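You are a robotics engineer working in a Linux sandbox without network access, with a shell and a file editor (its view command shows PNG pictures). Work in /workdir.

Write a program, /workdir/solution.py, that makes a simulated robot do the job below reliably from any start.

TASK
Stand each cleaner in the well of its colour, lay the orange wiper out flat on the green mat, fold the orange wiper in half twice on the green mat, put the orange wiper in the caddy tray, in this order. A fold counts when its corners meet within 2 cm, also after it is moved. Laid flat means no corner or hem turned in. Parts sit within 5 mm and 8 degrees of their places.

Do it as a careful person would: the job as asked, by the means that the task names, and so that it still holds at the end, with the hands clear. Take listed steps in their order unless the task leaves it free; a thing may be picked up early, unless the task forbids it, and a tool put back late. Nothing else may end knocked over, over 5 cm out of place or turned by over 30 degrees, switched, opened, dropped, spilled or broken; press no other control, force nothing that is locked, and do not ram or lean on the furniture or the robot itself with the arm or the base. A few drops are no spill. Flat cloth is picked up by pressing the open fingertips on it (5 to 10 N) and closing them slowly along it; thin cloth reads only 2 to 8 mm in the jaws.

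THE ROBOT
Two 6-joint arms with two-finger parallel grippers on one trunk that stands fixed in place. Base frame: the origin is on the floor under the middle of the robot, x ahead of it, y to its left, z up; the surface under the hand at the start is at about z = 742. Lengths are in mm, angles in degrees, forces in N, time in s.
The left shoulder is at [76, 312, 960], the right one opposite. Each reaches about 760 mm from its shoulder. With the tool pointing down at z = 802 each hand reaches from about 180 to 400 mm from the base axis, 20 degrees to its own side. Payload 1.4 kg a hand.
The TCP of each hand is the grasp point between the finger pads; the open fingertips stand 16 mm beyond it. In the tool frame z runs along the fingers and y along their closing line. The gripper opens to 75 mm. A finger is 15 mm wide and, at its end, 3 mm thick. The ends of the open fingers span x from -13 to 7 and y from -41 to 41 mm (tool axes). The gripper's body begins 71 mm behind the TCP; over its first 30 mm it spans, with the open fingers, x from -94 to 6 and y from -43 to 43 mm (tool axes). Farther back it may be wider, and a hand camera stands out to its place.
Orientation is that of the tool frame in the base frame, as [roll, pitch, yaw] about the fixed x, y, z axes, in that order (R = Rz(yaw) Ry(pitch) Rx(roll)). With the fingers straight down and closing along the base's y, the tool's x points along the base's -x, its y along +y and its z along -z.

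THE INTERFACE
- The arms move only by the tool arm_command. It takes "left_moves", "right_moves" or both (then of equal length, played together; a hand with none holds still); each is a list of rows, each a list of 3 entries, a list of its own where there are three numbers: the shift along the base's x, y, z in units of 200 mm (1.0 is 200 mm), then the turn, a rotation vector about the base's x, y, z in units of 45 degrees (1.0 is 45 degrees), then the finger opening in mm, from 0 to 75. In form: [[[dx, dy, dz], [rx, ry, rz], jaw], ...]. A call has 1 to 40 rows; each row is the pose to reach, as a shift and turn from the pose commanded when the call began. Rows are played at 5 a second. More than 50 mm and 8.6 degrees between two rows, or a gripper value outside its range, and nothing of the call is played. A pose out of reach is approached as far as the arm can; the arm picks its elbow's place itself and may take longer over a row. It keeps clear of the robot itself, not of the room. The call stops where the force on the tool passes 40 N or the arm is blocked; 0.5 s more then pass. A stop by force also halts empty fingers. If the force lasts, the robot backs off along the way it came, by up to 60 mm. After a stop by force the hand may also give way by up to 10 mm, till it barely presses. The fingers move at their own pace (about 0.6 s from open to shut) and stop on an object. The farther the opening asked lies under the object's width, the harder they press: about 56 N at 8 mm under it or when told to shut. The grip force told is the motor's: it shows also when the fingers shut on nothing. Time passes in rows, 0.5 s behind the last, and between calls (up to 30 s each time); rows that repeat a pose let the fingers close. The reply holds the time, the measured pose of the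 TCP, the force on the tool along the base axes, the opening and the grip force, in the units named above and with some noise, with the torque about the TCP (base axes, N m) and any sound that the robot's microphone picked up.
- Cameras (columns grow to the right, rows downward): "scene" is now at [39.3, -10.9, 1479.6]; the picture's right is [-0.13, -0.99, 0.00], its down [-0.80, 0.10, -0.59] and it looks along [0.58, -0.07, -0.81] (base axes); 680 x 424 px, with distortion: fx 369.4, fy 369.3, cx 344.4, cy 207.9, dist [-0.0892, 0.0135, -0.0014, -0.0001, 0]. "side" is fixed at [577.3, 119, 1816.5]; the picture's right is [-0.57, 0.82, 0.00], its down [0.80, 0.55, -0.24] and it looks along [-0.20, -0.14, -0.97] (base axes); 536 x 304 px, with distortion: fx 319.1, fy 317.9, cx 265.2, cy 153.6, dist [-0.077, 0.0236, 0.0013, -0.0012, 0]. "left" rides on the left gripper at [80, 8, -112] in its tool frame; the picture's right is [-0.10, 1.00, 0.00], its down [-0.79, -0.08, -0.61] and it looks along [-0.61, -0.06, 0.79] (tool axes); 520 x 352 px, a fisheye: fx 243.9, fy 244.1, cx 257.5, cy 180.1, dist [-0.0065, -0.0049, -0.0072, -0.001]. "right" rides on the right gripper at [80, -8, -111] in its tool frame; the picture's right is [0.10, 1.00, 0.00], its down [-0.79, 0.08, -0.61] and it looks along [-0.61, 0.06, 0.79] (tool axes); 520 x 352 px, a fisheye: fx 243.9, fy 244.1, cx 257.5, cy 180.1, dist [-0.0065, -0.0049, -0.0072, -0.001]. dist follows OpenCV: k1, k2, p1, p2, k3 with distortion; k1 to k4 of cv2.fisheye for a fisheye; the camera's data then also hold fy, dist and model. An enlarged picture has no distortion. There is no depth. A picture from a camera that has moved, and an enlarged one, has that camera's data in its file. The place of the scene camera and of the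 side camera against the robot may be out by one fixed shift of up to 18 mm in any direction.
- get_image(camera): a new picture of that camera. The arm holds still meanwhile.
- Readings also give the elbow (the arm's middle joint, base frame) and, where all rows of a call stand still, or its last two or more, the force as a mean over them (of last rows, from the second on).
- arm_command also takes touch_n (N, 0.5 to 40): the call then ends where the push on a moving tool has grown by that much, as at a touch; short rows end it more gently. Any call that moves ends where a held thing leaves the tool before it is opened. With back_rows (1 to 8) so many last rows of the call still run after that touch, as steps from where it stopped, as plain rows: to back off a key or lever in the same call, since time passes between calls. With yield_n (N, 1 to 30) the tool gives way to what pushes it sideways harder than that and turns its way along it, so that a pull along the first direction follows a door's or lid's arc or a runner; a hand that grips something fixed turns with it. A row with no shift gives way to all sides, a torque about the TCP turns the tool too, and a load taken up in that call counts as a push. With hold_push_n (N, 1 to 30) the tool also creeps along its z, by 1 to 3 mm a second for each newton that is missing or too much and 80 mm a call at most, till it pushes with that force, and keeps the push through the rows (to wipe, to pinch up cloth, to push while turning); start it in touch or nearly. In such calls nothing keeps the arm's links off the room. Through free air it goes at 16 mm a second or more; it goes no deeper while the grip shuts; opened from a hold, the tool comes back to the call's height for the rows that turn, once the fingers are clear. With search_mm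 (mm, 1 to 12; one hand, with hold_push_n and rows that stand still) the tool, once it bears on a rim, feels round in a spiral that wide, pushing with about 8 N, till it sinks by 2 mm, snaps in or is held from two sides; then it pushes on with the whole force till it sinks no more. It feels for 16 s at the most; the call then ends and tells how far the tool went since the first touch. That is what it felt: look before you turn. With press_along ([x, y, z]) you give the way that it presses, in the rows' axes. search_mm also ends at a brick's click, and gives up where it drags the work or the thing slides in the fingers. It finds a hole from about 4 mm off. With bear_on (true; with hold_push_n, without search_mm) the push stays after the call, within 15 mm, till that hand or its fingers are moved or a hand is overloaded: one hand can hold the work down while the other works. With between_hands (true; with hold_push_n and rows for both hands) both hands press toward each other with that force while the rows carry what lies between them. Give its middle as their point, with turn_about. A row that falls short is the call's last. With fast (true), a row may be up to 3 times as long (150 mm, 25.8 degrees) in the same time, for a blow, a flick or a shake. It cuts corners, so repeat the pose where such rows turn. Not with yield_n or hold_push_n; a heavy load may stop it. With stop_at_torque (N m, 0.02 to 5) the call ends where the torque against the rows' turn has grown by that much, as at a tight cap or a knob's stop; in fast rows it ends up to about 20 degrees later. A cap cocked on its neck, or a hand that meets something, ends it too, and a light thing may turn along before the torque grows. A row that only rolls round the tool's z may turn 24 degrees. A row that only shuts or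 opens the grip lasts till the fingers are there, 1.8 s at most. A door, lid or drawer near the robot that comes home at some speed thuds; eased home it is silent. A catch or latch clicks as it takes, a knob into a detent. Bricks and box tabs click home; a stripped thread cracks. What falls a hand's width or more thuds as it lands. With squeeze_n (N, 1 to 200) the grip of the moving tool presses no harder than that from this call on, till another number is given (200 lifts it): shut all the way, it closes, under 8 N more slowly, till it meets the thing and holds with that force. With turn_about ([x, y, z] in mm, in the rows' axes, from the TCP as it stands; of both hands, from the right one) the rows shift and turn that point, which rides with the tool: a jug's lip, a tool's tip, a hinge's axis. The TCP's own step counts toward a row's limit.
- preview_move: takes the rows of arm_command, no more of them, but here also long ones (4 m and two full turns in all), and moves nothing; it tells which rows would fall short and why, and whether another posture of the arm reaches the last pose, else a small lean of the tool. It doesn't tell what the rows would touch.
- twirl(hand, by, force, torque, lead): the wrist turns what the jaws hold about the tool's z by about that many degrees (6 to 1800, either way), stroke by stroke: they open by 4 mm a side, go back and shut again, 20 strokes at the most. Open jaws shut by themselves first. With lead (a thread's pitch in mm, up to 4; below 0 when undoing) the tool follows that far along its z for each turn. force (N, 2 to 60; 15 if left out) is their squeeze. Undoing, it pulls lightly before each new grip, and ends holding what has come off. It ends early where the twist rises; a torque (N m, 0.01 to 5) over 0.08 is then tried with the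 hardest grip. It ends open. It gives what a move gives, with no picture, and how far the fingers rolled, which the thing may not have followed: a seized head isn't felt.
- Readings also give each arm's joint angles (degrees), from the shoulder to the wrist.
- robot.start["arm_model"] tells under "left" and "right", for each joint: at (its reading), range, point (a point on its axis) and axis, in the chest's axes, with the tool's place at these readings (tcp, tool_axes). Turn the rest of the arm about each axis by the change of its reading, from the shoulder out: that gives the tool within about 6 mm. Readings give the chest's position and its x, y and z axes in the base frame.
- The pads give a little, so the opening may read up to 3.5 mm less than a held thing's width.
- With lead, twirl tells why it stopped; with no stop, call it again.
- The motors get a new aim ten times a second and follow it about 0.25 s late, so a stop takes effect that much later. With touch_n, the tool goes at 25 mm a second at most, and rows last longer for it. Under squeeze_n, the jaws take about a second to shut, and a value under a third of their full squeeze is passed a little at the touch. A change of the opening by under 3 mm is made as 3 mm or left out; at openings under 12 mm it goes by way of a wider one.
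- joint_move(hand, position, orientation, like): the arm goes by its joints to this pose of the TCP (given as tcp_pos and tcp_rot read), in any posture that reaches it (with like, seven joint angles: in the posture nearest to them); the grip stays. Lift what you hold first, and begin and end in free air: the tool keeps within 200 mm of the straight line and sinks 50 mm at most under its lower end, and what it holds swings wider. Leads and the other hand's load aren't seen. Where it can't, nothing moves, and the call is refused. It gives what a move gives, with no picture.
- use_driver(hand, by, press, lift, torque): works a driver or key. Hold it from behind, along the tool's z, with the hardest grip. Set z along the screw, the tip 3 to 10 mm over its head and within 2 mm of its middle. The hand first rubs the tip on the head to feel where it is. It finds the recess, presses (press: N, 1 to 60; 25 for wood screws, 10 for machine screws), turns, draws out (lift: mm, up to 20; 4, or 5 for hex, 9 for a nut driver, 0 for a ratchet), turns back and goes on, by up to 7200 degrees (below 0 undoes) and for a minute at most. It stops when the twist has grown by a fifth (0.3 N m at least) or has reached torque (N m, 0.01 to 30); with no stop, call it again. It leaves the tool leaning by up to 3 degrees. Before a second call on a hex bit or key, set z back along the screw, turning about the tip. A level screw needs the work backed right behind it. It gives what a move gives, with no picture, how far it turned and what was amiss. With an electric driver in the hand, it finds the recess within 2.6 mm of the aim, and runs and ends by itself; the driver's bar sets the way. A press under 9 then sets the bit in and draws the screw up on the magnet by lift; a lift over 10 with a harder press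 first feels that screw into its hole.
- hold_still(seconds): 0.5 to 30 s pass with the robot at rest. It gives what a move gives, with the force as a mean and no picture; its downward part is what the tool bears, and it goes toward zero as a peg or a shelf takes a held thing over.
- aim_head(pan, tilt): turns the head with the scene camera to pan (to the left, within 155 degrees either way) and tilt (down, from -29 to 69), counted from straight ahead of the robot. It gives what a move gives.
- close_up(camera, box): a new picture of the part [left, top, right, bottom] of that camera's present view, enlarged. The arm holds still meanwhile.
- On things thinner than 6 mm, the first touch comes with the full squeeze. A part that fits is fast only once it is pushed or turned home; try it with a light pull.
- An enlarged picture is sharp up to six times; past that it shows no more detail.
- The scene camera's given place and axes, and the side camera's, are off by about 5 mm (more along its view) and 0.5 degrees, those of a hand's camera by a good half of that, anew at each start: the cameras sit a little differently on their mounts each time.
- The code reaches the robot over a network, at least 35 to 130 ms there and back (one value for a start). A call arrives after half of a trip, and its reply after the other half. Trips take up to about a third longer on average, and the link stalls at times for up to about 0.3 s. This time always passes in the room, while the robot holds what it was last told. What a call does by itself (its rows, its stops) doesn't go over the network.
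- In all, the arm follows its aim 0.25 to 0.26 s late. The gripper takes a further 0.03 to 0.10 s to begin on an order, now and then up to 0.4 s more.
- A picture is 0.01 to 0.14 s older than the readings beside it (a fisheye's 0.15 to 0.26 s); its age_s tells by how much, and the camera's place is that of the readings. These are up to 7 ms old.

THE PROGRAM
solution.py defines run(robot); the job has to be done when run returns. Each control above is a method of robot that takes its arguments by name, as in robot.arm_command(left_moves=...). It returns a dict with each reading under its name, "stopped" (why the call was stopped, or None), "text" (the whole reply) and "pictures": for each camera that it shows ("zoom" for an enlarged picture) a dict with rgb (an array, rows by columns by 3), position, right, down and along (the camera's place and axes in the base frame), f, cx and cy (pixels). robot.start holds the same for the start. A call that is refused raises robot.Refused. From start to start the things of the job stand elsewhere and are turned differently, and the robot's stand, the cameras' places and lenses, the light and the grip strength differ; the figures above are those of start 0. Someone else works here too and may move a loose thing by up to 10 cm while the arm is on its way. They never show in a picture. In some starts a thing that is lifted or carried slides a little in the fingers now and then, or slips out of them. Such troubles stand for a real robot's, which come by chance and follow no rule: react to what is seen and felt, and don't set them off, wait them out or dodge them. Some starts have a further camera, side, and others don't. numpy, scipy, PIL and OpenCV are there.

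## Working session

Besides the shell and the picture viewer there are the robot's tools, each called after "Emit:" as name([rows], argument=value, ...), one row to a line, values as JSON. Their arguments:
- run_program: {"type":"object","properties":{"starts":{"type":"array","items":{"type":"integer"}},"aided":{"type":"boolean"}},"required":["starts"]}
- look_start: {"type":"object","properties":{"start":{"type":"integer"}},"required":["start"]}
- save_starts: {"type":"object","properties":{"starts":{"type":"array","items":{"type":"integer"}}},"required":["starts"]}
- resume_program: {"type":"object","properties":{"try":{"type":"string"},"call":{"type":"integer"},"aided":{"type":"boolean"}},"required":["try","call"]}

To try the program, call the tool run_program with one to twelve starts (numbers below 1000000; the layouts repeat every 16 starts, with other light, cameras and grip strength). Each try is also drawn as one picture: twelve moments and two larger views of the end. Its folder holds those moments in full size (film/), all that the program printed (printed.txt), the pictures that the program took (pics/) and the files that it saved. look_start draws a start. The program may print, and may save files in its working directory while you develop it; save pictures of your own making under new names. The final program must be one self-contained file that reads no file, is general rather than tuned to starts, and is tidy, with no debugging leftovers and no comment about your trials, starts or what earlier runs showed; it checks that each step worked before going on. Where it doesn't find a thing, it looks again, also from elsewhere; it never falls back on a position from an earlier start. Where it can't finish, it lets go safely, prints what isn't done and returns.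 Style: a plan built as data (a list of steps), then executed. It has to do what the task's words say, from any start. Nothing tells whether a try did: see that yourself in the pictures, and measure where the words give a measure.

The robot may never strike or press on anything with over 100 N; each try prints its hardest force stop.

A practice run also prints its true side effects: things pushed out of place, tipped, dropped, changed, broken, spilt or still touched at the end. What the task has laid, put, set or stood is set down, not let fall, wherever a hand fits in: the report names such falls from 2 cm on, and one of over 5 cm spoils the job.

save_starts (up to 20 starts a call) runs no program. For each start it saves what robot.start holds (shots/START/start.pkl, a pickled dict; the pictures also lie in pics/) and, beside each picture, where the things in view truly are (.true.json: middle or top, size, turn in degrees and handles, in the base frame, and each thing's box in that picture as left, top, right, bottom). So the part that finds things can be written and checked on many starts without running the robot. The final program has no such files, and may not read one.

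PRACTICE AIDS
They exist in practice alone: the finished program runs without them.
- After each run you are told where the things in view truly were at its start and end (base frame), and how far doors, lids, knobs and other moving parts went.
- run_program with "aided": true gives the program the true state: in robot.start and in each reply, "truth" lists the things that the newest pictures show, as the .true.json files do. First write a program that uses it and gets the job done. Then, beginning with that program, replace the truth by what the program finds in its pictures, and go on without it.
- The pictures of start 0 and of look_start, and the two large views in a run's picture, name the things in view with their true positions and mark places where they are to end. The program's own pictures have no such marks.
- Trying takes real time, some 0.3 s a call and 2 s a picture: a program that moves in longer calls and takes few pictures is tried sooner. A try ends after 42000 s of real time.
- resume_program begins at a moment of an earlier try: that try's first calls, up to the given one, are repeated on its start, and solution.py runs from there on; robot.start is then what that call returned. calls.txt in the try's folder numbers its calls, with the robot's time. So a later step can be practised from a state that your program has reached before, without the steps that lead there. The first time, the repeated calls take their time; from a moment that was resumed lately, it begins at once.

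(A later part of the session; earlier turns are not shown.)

View /workdir/v/m.png

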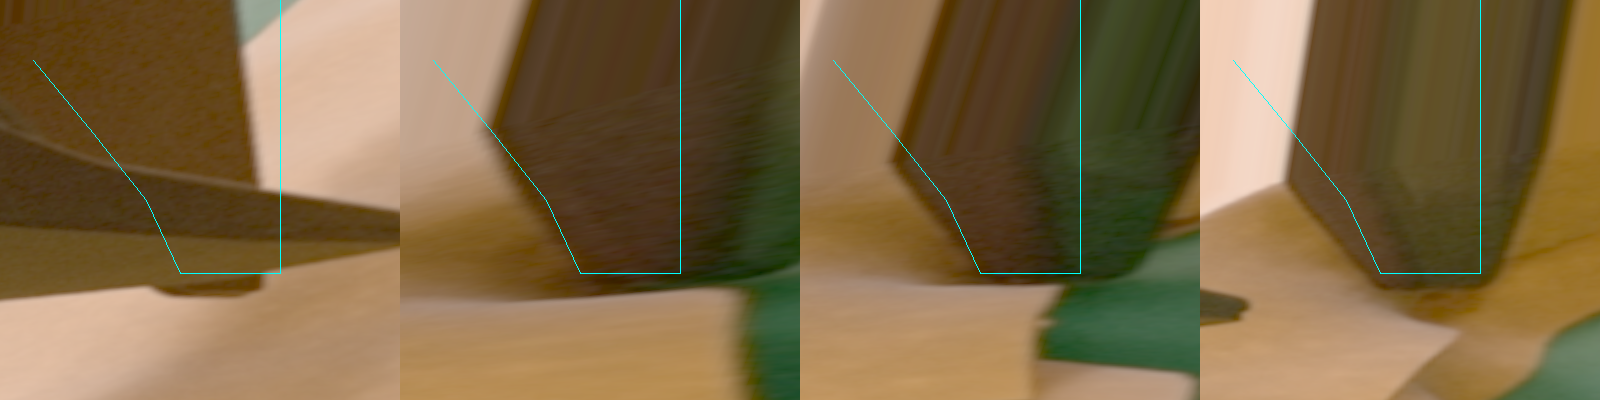

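```bash
cd /workdir && wc -l src/*.py && cat src/80_fold.py
```

```text
  306 src/10_geometry.py
  194 src/20_rig.py
   76 src/30_vision.py
  194 src/40_bench.py
  417 src/50_cleaners.py
  215 src/60_cloth.py
  193 src/70_spread.py
  230 src/80_fold.py
   48 src/90_plan.py
 1873 total


class Folder(Spreader):
    """Folding the flat wiper and putting it in the tray."""

    def overhang(self, camera, place, inward, reach):
        """How much farther the wiper's edge runs to the left of a place than to its right, seen inward.

        A corner that stands up seems to lie far out, so nothing counts beyond reach."""
        picture = self.rig.look(camera)
        cloth = ndimage.binary_opening(mask_of(picture, "orange"), iterations=3)
        points = picture.places(np.argwhere(cloth)[:, ::-1], MAT_Z + 3) - place[:2]
        aside = points[(abs(points @ inward) < 45) & (length(points) < 172)] @ leftward(inward)
        if len(aside) < 200:
            raise Trouble(f"the {camera} hand's camera does not show the wiper")
        LOG('overhang', camera, np.sort(aside)[[4, -5]], np.sort(aside)[[4, -5]].sum(), 'true', CORNERS(self, place, inward)); SHOT(picture, 'over', extra=dict(place=place, inward=inward))  #dev
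        return np.clip(np.sort(aside)[[4, -5]], -reach, reach).sum()

    def take_middles(self, holds, reach):
        """Pinch edges of the wiper in their middles; a pinch that proves lopsided is smoothed out and made again."""
        for tolerance in (15, 18, 22, 26):
            stances = self.stances({hand: hold for hand, (hold, _) in holds.items()})
            taken = self.pinch(stances)
            misses = {hand: self.overhang(hand, self.rig.tip(hand), inward, reach) for hand, (_, inward) in holds.items()}
            if taken and max(map(abs, misses.values())) < tolerance:
                return
            laden = [hand for hand in holds if self.holds([hand])]
            if laden:
                self.rig.move({hand: shifted(stances[hand].pose, 8 * UP) for hand in laden}, 12)
                self.bear({hand: [self.rig.reading(hand)] * 10 for hand in laden}, 4,
                          dict.fromkeys(laden, vec(0, 0, 0, 0, np.linspace(8, 58, 6))))
                self.raise_hands(laden)
            if max(map(abs, misses.values())) > 60:
                break
            for hand, (hold, inward) in holds.items():
                shift = 10 * np.fix(misses[hand] / tolerance).clip(-1, 1) * leftward(inward) if hand in laden else 4 * inward
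                holds[hand] = hold._replace(spot=hold.spot + shift), inward
        raise Trouble("the fingers have missed the middle of the wiper")

    def fold_once(self):
        """Lift the wiper along its middle, so that its halves hang side by side, and draw it down onto the mat."""
        rig, corners, y = self.rig, self.outline().quad(0), self.bench.mat[1]
        # It is mostly the far hem that is curled and so looks short.
        right, left = (near + (0.15 * length(far - near) + 0.35 * WIPER_SIZE) * unit(far - near)
                       for near, far in (corners[:2], corners[:1:-1]))
        along = unit(left - right)
        FLAPS(self, right, along)  #dev
        self.take_middles({hand: (Hold(edge + 9 * inward, heading(inward), 3, opening=52, period=360), inward)
                           for hand, edge, inward in (("left", left, -along), ("right", right, along))}, 136)
        gap, run = length(rig.tip("left") - rig.tip("right")), np.clip(self.bench.tray[0][0] - 245, 52, 70)
        leans = {hand: lean_of(rig.pose(hand)) for hand in HANDS}

        def leg(ahead, height, tilt=0):
            return {hand: Pose(vec(333 + ahead, np.clip(-190, y - 15, y + 12) + SIDE[hand] * gap / 2, MAT_Z + height),
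                               turn([0, tilt, 0]) @ tool(-90 * SIDE[hand], leans[hand])) for hand in HANDS}

        self.lead([{hand: Pose(at_height(rig.tip(hand), MAT_Z + 160), rig.pose(hand).rot) for hand in HANDS},
                   leg(-125, 160), leg(-125, 138)], 22, self.HEM)
        rig.wait(0.6)
        JAWS(self, 'hang')  #dev
        if not self.holds():
            raise Trouble("the wiper has slipped out of the fingers")
        self.lead([leg(-92, 115), leg(-43, 79, 8), leg(21, 27, 25), leg(run, 17, 25)], 22, self.HEM)
        JAWS(self, 'laid')  #dev
        self.last_held = [rig.tip(hand)[:2] for hand in HANDS]
        rig.stand(dict.fromkeys(HANDS, [15, 30]))
        self.lead([leg(run + 22, 26, 25), leg(run + 30, 70, 20)], 20)
        self.bench.park(*HANDS)

    def lip(self, hand):
        """The end of the hand's lower finger."""
        pose = self.rig.pose(hand)
        return pose.pos + pose.rot @ vec(-3, SIDE[hand] * self.rig.width(hand) / 2, 16)

    @staticmethod
    def scoop(hand, place, height, way, roll=50, opening=30):
        """The pose that puts the lip over a place, with the hand rolled so that its fingers point one way."""
        rot = turn(vec(-roll * leftward(way), 0)) @ tool(heading(way) + 90 * SIDE[hand], 0)
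        return Pose(at_height(place, MAT_Z + height) - rot @ vec(-3, SIDE[hand] * opening / 2, 16), rot)

    def ruck(self, hand, edge, inward):
        """Push the hems inward with one finger while the other keeps them down, so that all layers arch up behind it."""
        opening = CFG['opening']
        hold = Hold(edge + (opening / 2 - CFG['gap']) * inward, heading(inward) - 90 * SIDE[hand], 8, opening, SIDE[hand], 4, 360, CFG['roll'])
        self.hover(self.stances({hand: hold}), 14)
        self.press([hand], 4, 10)
        PEEK(self, 'down', hand)  #dev
        self.slide({hand: hold.spot + CFG['push'] * inward}, 4)
        PEEK(self, 'pushed', hand)  #dev
        self.raise_hands([hand], 45)

    def tunnel(self, hand, corner, inward, floor):
        """The place farthest from the corner where the lowest edge is raised enough for the lip, or None."""
        aside, spans = SIDE[hand] * leftward(inward), np.arange(25, 135)
        grid = at_height(corner + np.arange(-10, 70, 0.5)[:, None] * inward + spans[:, None, None] * aside, floor)
        picture = self.rig.look_at(hand, grid[::13, ::26])
        cloth = sample(np.float32(largest(mask_of(picture, "orange"))), picture.pixels(grid)) > 0.5
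        rays = grid[np.arange(len(grid)), cloth.argmax(axis=1)][cloth.any(axis=1)] - picture.pos
        if len(rays) < 30:
            raise Trouble(f"the {hand} hand's camera does not show the wiper")
        edge = picture.pos + rays * (np.percentile(rays[:, :2] @ inward, 15) / (rays[:, :2] @ inward))[:, None]
        rise = ndimage.minimum_filter1d(edge[:, 2] - floor, 13, mode="constant")
        k = np.argmax(rise - 0.05 * abs((edge[:, :2] - corner) @ aside - 68))
        SHOT(picture, 'tunnel', lines=[edge], marks=[edge[k], at_height(edge[k], floor)], extra=dict(edge=edge, floor=floor, corner=corner, inward=inward)); LOG('tunnel', (edge[k, :2] - corner) @ np.array([aside, inward]).T, rise[k], rise.max(), (edge[::8, 2] - floor).round()); DIST('tunnel', self.bench)  #dev
        return edge[k, :2] if rise[k] > 4.5 else None

    def take_corner(self, hand, corner, inward):
        """Grip all layers by their faces, next to the open corner at one end; tell where the lip went in."""
        rig, aside = self.rig, SIDE[hand] * leftward(inward)
        before = corner + 70 * aside - 16 * inward
        self.ruck(hand, corner + CFG['off'] * inward, aside)
        self.bench.travel({hand: self.scoop(hand, before, 28, inward)}, {hand: 30})
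        rig.settle({hand: self.scoop(hand, before, 12, inward)})
        self.press([hand], 3)
        floor = self.lip(hand)[2] - 2.4
        rig.settle({hand: self.scoop(hand, before, floor - MAT_Z + 8, inward)}, 3)
        mouth = self.tunnel(hand, corner, inward, floor)
        if mouth is None:
            raise Trouble("the end of the wiper does not rise from the mat")
        rig.settle({hand: self.scoop(hand, mouth - 9 * inward, floor - MAT_Z + 8, inward)})
        self.press([hand], 3)
        self.slide({hand: mouth + 7 * inward + (rig.tip(hand) - self.lip(hand))[:2]}, 3)
        ZOOM(self, 'in', hand, mouth); LOG('lip', self.lip(hand) - at_height(mouth, floor))  #dev
        # The cloth clings to the pad, so the lip lifts it and then slips in deeper along its own slope.
        for rows in ([(8, 7, 30), (8, 13, 30), (8, 13, 30), (13, 9, 30), (18, 5, 30), (18, 5, 30)],
                     [(18, 7, 21), (18, 10, 14), (18, 10, 7), (18, 10, 0), (18, 10, 0)]):
            track = [self.scoop(hand, mouth + depth * inward, floor - MAT_Z + height, inward, opening=jaw) for depth, height, jaw in rows]
            rig.play({hand: list(map(rig.arms[hand].told, track))}, {hand: [jaw for _, _, jaw in rows]})
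            ZOOM(self, 'in', hand, mouth); LOG('lip', self.lip(hand) - at_height(mouth, floor))  #dev
        HAND(hand)  #dev
        return mouth

    def covers(self, place):
        """Whether the wiper is seen at a place of the mat."""
        ring = at_height(place + 5 * toward(np.arange(0, 360, 30)), MAT_Z + 2)
        picture = self.rig.look_at("scene", ring)
        return coloured(sample(picture.rgb, picture.pixels(ring)), "orange").mean() > 0.5

    def fold_again(self):
        """Take the right end by its faces, and turn it over onto the left one."""
        rig, (corner, nose, far, goal) = self.rig, self.outline().quad(0)
        aside, along = unit(nose - corner), leftward(unit(far - goal))
        start = self.take_corner("right", corner, leftward(aside))
        end = goal - ((start - corner) @ aside - CFG['side']) * leftward(along) - 22 * along
        LOG('grip', (start - corner) @ aside, (start - corner) @ leftward(aside), 'goal', goal, 'corner', corner)  #dev

        def carry(share, height, roll, near=0, step=16):
            pose = self.scoop("right", start + share * (end - start) + near * leftward(along), height, along, roll, 0)
            self.lead([{"right": Pose(tip_of(pose), pose.rot)}], step, self.HEM)

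        carry(0.21, 75, 35)
        VIEW(self, 'lifted')  #dev
        if self.covers(corner + 12 * (aside + along)):
            carry(0.07, 12, 50)
            rig.stand({"right": [14, 28]})
            carry(-0.06, 22, 50)
            raise Trouble("the fingers have not lifted both layers")
        carry(0.52, 110, 5, 8)
        carry(0.82, 75, -15, 14)
        if not self.holds(["right"]):
            raise Trouble("the wiper has slipped out of the fingers")
        carry(0.96, 28, -25, 16)
        VIEW(self, 'held', end); HAND('right')  #dev
        carry(1, 24, -25, 0, 8)
        VIEW(self, 'held', end); HAND('right')  #dev
        rig.stand({"right": [16]})
        carry(1.1, 22, -15, 0, 10)
        self.raise_hands(["right"], 45)
        self.last_held = [end]
        self.bench.park("right")

    def is_half(self):
        shape = self.outline()
        corners = shape.quad(0)
        sides, cuts = length(np.roll(corners, -1, axis=0) - corners), length(shape.nearest(corners) - corners)
        LOG('half?', sides, cuts)  #dev
        return 0.45 < shape.share < 0.52 and abs(sides - [145, 294, 145, 297]).max() < 14 and cuts.max() < 18

    def is_quarter(self):
        shape = self.outline()
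        corners = shape.quad(0)
        sides, cuts = length(np.roll(corners, -1, axis=0) - corners), length(shape.nearest(corners) - corners)
        LOG('quarter?', sides, cuts)  #dev
        return 0.22 < shape.share < 0.27 and abs(sides - 149).max() < 10 and cuts[3] < 11

    def is_stowed(self):
        (tray, yaw), rig = self.bench.tray, self.rig
        picture = rig.look_at("scene", at_height(tray + 190 * toward(yaw + vec(45, 135, 225, 315)), FLOOR_Z))
        points = picture.places(outline(largest(mask_of(picture, "orange"))), FLOOR_Z + 6)
        SHOT(picture, 'tray', extra=dict(mat=self.bench.mat, border=points, tray=self.bench.tray)); DIST('== tray 0.0', self.bench)  #dev
        return len(points) > 40 and abs((points - tray) @ toward(yaw + vec(0, 90)).T).max() < 106

    def gather(self, edge, inward):
        """Pin the wiper just behind its crease with one finger of the right hand, and sweep the crease up with the other."""
        rig, depth, opening = self.rig, CFG['depth'], CFG['opening']
        hold = Hold(edge + (depth - opening / 2) * inward, heading(inward) - 90, 3, opening, 1, 4, 360, CFG['roll'])
        self.hover(self.stances({"right": hold}), 18)
        self.press(["right"], 4, 12)
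        PEEK(self, 'down', 'right')  #dev
        for jaw in np.linspace(opening, 10, 5)[1:]:
            lag = depth - (rig.tip("right")[:2] - edge) @ inward - rig.width("right") / 2
            shift = (rig.width("right") - jaw) / 2 + np.clip(lag, -5, 5) + 5 * (jaw > opening - 10)
            LOG('lag', lag)  #dev
            self.bear({"right": [shifted(rig.reading("right"), vec(share * shift * inward, 0)) for share in (0.7, 1, 1)]},
                      4, {"right": [jaw + 3.1, jaw, jaw]})
        PEEK(self, 'swept', 'right')  #dev
        self.bear({"right": [rig.reading("right")] * 3}, 4, {"right": [0, 0, 0]})
        self.raise_hands(["right"], 12)

    def stow(self):
        """Take the folded wiper by its last crease, swing it round and draw it over the rim into the tray."""
        rig, shape = self.rig, self.outline()
        corners = shape.quad(0)
        way = leftward(unit(corners[0] - corners[1]))
        self.gather(shape.nearest(corners[:2].mean(axis=0)), -way)
        PEEK(self, 'taken', 'right')  #dev
        if not self.holds(["right"]):
            raise Trouble("the fingers have missed the crease")
        (tray, yaw), rot = self.bench.tray, rig.pose("right").rot
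        across, grip = toward(yaw + 90), rig.tip("right")[:2]
        pivot = grip + max(grip[1] - self.bench.mat[1] - 58, -100) * way + 12 * leftward(way)
        legs = [(pivot + 113 * toward(heading(way) + swivel - 6), 16, min(swivel, 165)) for swivel in range(0, 193, 24)]
        legs += [(tray + left * across + near * leftward(across), height, 165)
                 for left, near, height in ((-135, 8, 40), (-35, 12, 48), (30, 4, 28), (66, 0, 14))]
        for place, height, swivel in legs:
            self.lead([{"right": Pose(at_height(place, MAT_Z + height), turn(swivel * UP) @ rot)}], 16)
            if swivel == 120 or height > 16: VIEW(self, 'tow', pivot + [0, 70 + 3 * height]); JAWS(self, 'tow'); HAND('right')  #dev
        rig.stand({"right": [14, 26]})
        self.raise_hands(["right"], 50)
        self.bench.park("right")
```

```bash
cd /workdir && cat src/60_cloth.py src/90_plan.py
```

```text
# ---------------------------------------------------------------- the wiper

# How to set the open fingertips down to either side of a spot. The hand's azimuth may be off by about play, or by a
# whole period. With sweep 0 the fingers meet at the spot; with 1 or -1 the one to the left or right stays where it
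# is, and the other, lowered by a roll of the hand, comes to it.
Hold = namedtuple("Hold", "spot azimuth play opening sweep lean period roll", defaults=(56, 0, 0, 180, 0))
Stance = namedtuple("Stance", "pose opening shift")


class Outline:
    """The wiper's outline on the table, anticlockwise, a point every 2 mm."""

    def __init__(self, points):
        points = ndimage.gaussian_filter1d(points, 1.0, axis=0, mode="wrap")
        if cv2.contourArea(np.float32(points), True) < 0:
            points = points[::-1]
        closed = np.vstack([points, points[:1]])
        walked = np.cumsum(vec(0, length(np.diff(closed, axis=0))))
        steps = np.arange(0, walked[-1], 2.0)
        self.points = np.stack([np.interp(steps, walked, closed[:, k]) for k in (0, 1)], axis=-1)
        self.share = cv2.contourArea(np.float32(self.points)) / WIPER_SIZE ** 2
        self.middle = self.points.mean(axis=0)
        self.bend = self.turning(15)

    def __getitem__(self, k):
        return self.points[k % len(self.points)]

    def turning(self, span):
        """By how many degrees the outline turns at each of its points."""
        k = np.arange(len(self.points))
        return wrap(heading(self[k + span] - self[k]) - heading(self[k] - self[k - span]))

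    def inward(self, k):
        return unit(leftward(unit(self[k + 18] - self[k]) - unit(self[k - 18] - self[k])))

    def depth(self, place):
        """How far inside the outline a place lies."""
        return cv2.pointPolygonTest(np.float32(self.points), place.tolist(), True)

    def corners(self):
        """The places where the outline comes to a point, each with how far it is from a clean right angle."""
        peaks = (self.bend == ndimage.maximum_filter1d(self.bend, 25, mode="wrap")) & (self.bend > 45)
        flaw = 0.6 * abs(self.bend - 90) + 0.7 * np.maximum(65 - self.turning(5), 0)
        return [(k, flaw[k]) for k in np.flatnonzero(peaks)]

    def straight_from(self, k, way):
        """The far end of the nearly straight stretch that runs from point k one way, and its worth."""
        best = (-np.inf, k)
        for count in range(40, 175):
            end = (k + way * count) % len(self.points)
            chord = self[end] - self[k]
            bulge = abs((self[k + way * np.arange(count)] - self[k]) @ leftward(unit(chord))).max()
            if length(chord) > WIPER_SIZE + 12 or bulge > 36:
                break
            best = max(best, (length(chord) - 4 * bulge + 0.6 * min(self.bend[end], 90), end))
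        return best[::-1]

    def quad(self, ahead):
        """Where the lines along its four sides meet, seen toward ahead: near right, far right, far left, near left."""
        yaw = ahead + wrap(cv2.minAreaRect(np.float32(self.points))[2] - ahead, 90)
        normals = toward(yaw + vec(180, 270, 0, 90))
        out = self.points @ normals.T
        nearest, lines = np.argmax(out - out.max(axis=0), axis=1), []
        for side, normal in enumerate(normals):
            points = self.points[nearest == side]
            along = points @ leftward(normal)
            points = points[abs(along - (along.max() + along.min()) / 2) < 0.42 * np.ptp(along) + 1]
            way, point = cv2.fitLine(np.float32(points), cv2.DIST_L1, 0, 0.01, 0.01).reshape(2, 2)
            normal = leftward(way) if abs(way @ normal) < 0.5 else normal
            lines.append(vec(normal, -normal @ point))
        meets = np.cross(lines, np.roll(lines, -1, axis=0))
        return meets[:, :2] / meets[:, 2:]

    def ends(self, ahead):
        """Its points that stand out farthest toward the corners of its quad."""
        corners = self.quad(ahead)
        outward = unit(corners - np.roll(corners, 1, axis=0)) + unit(corners - np.roll(corners, -1, axis=0))
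        return np.argmax(self.points @ outward.T, axis=0)

    def nearest(self, place):
        return self.points[np.argmin(length(self.points - place[..., None, :]), axis=-1)]


class Wiper:
    """Seeing, pinching and carrying the orange wiper."""

    def __init__(self, bench):
        self.bench, self.rig = bench, bench.rig

    def outline(self):
        area = at_height(self.bench.on_mat(vec(-215, -215, 260, 260), vec(-380, 260, -380, 260)), MAT_Z)
        picture = self.rig.look_at("scene", area)
        points = picture.places(outline(largest(mask_of(picture, "orange"))), MAT_Z + 3)
        if len(points) < 40:
            raise Trouble("the wiper is not to be seen")
        SEEN(self, picture, Outline(points))  #dev
        return Outline(points)

    def stance(self, hand, hold, walls=()):
        """The way, nearest to the one wished for, to set both fingertips on the table; or None."""
        turns, tips = (grid.ravel() for grid in np.meshgrid(np.arange(-180, 180, 5.0), np.arange(-35, 36, 5.0)))
        off = wrap(turns, hold.period)
        staying = hold.sweep * toward(hold.azimuth + off + 90)
        rots = turn(at_height(-hold.roll * leftward(staying), 0)) @ tool(hold.azimuth + turns, hold.lean + tips)
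        shifts = at_height(hold.opening / 2 * staying, 0)
        poses = tip_pose(at_height(hold.spot, MAT_Z + 2), rots)
        room = np.min([self.rig.arms[hand].room(shifted(poses, shift)) for shift in (0, shifts + 26 * UP, 26 * UP)], axis=0)
        cost = (abs(off) * 10 / hold.play + 1.5 * np.maximum(abs(off) - hold.play, 0) + (0.5 + hold.lean / 12) * abs(tips)
                + 0.1 * abs(wrap(hold.azimuth + turns) + 45 * SIDE[hand]) + 3 * np.maximum(min(14, 2 + hold.play) - room, 0))
        body = np.vstack([gripper_points(hold.opening) + [0, side * hold.opening / 4, 0] for side in {hold.sweep, -hold.sweep}])
        halfway = self.bench.cheapest(hand, shifted(poses, shifts / 2), np.where(room > 4, cost, np.inf), body, walls)
        if halfway is None:
            return None
        shift = at_height(tip_of(halfway)[:2] - hold.spot, 0)
        return Stance(shifted(halfway, -shift), hold.opening, 2 * shift)

    def stances(self, holds):
        walls, found, limbs = walls_between({hand: hold.spot for hand, hold in holds.items()}), {}, []
        for hand in sorted(holds, key=lambda hand: -holds[hand].spot[0]):
            found[hand] = self.stance(hand, holds[hand], walls[hand] + limbs)
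            if not found[hand]:
                raise Trouble("the wiper lies where the hands have no room")
            pose, _, shift = found[hand]
            limbs = [Link(start - lift, end - lift, radius) for lift in (0 * UP, shift + 30 * UP)
                     for start, end, radius in self.rig.arms[hand].limbs(shifted(pose, lift))]
        return found

    def hover(self, stances, height=13):
        """Bring the fingertips to rest just above their spots."""
        self.bench.travel({hand: shifted(stance.pose, (height + 13) * UP) for hand, stance in stances.items()},
                          {hand: stance.opening for hand, stance in stances.items()})
        self.rig.settle({hand: shifted(stance.pose, height * UP) for hand, stance in stances.items()})

    def bear(self, tracks, force, jaws=None):
        """Play rows while the hands press on the table; tell whether a fold that gave way ended them early."""
        stopped = self.rig.play(tracks, jaws, hold_push_n=force, press_along=[0, 0, -1])
        if stopped and "left the tool" not in stopped:
            raise Trouble(f"a hand has met something: {stopped}")
        return bool(stopped)

    def press(self, hands, force, rows=8):
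        self.bear({hand: [self.rig.reading(hand)] * rows for hand in hands}, force)

    def rub(self, shifts, force=2, opening=None):
        """Move the hands along the table while they press on it."""
        shares = np.linspace(0, 1, 3 + int(max(map(length, shifts.values())) / 7))[1:]
        self.bear({hand: [shifted(self.rig.reading(hand), vec(share * shift, 0)) for share in shares]
                   for hand, shift in shifts.items()}, force, opening and dict.fromkeys(shifts, shares * opening))

    def slide(self, goals, force=2):
        """Rub the fingertips to their goals; the soft arms stay behind at first."""
        for _ in range(3):
            misses = {hand: goal - self.rig.tip(hand)[:2] for hand, goal in goals.items()}
            if max(map(length, misses.values())) > 3:
                self.rub({hand: miss + 2 * unit(miss) for hand, miss in misses.items()}, force)

    def raise_hands(self, hands, height=30):
        self.rig.try_move({hand: shifted(self.rig.pose(hand), height * UP) for hand in hands}, step=15)

    def pinch(self, stances, height=13):
        self.hover(stances, height)
        return self.nip(stances)

    def nip(self, stances):
        """Press the open fingertips on the cloth, shut them and lift a little; tell whether all have cloth."""
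        rig = self.rig
        self.press(stances, 8, 7)
        for hand in stances: HAND(hand, f'down {tip_of(stances[hand].pose)}')  #dev
        for hand in stances:
            rig.arms[hand].lower(0.4 * np.clip(rig.tip(hand)[2] - MAT_Z - 3, -6, 6))
        for _ in range(4):
            jaws = {hand: vec(np.linspace(max(rig.width(hand), 7), 7, 7), 0, 0, 0) for hand in stances}
            tracks = {hand: [shifted(rig.reading(hand), stance.shift * (jaws[hand][0] - jaw) / stance.opening)
                             for jaw in jaws[hand]] for hand, stance in stances.items()}
            if not self.bear(tracks, 8, jaws):
                break
        for hand in stances: HAND(hand, 'shut')  #dev
        self.raise_hands(stances)
        LOG('NIP', [rig.width(hand) for hand in stances])  #dev
        return self.holds(stances)

    def holds(self, hands=HANDS):
        return all(self.rig.jaw[hand] == 0 and self.rig.width(hand) > 0.5 for hand in hands)

    def lead(self, legs, step=30, stiffness=(0, 0, 0)):
        """Lead the hands along; each leg tells for each of them where its fingertips are to be and its wished turn."""
        rig = self.rig
        routes = {hand: [rig.pose(hand)] for hand in legs[0]}
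        for start, end in zip([{hand: Pose(rig.tip(hand), rig.pose(hand).rot) for hand in routes}] + legs, legs):
            count = 1 + int(max(max(length(end[hand].pos - start[hand].pos) / 70,
                                    length(turn_between(start[hand].rot, end[hand].rot)) / 20) for hand in routes))
            for share in np.arange(1, count + 1) / count:
                wishes = {hand: between(start[hand], end[hand], share) for hand in routes}
                walls, limbs = walls_between({hand: wish.pos for hand, wish in wishes.items()}), []
                for hand in sorted(routes, key=lambda hand: -wishes[hand].pos[0]):
                    routes[hand].append(self.bench.aloft(
                        hand, *wishes[hand], walls=walls[hand] + limbs, opening=rig.jaw[hand] + 4,
                        after=routes[hand][-1], stiffness=stiffness))
                    limbs = rig.arms[hand].limbs(routes[hand][-1])
        rig.move({hand: route[1:] for hand, route in routes.items()}, step)

    def let_go(self, hands=HANDS):
        """Bring what the hands hold down to the mat, open them and draw them aside."""
        rig, bench = self.rig, self.bench
        laden = [hand for hand in hands if self.holds([hand])]
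        if laden:
            middle = np.mean([rig.tip(hand) for hand in laden], axis=0)
            shift = (np.clip(middle[:2], bench.mat - 70, bench.mat + 70) - middle[:2]) * (middle[2] > MAT_Z + 60)
            with contextlib.suppress(Trouble):
                self.lead([{hand: Pose(at_height(rig.tip(hand)[:2] + shift, z), rig.pose(hand).rot) for hand in laden}
                           for z in (middle[2], MAT_Z + 20)])
        rig.stand({hand: [max(rig.jaw[hand], opening) for opening in (20, 40)] for hand in hands})
        bench.park(*sorted(hands, key=lambda hand: rig.tip(hand)[0]))


# ----------------------------------------------------------------- the plan

# A step is done when its check holds. Its action is tried so many times at most, and recover follows any trouble.
Step = namedtuple("Step", "name action check tries recover")


def plan(rig):
    bench = Bench(rig)
    caddy, wiper = Caddy(bench), Folder(bench)
    return [
        Step("find the green mat", bench.find_mat, lambda: bench.mat is not None, 3, bench.stand_back),
        Step("find the caddy", caddy.survey, lambda: caddy.row is not None, 3, bench.stand_back),
        Step("true up the arms", bench.true_arms, lambda: not bench.untrue, 4, bench.stand_back),
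        Step("stand each cleaner in the well of its colour", caddy.fill, caddy.is_full, 12, bench.stand_back),
        Step("lay the wiper out flat on the mat", wiper.spread, wiper.is_flat, 120, wiper.let_go),
        Step("fold the wiper in half", wiper.fold_once, wiper.is_half, 16, wiper.let_go),
        Step("fold the wiper in half again", wiper.fold_again, wiper.is_quarter, 12, wiper.let_go),
        Step("put the wiper in the tray", wiper.stow, wiper.is_stowed, 8, wiper.let_go),
    ]


def attempt(action):
    """Run an action; tell whether it went without trouble and did not answer no."""
    try:
        return action() in (None, True)
    except Trouble as trouble:
        print(f"Trouble: {trouble}.")
        LOG('TROUBLE', trouble); [HAND(h, 'trouble') for h in HANDS]; SHOT(_DEV['rig'].look('scene'), 'trouble'); TAG('trouble')  #dev
        return False


def execute(steps):
    """Work through the steps, always going on behind the last one whose check holds; tell which are left undone."""
    tries, now = [0] * len(steps), 0
    while now < len(steps) and tries[now] < steps[now].tries:
        tries[now] += 1
        BEGIN(steps[now])  #dev
        if not attempt(steps[now].action):
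            attempt(steps[now].recover)
        now = next((k + 1 for k in range(now, -1, -1) if attempt(steps[k].check)), 0)
    return steps[now:]


def run(robot):
    for step in execute(plan(Rig(robot))):
        print(f"Not done: {step.name}.")
```

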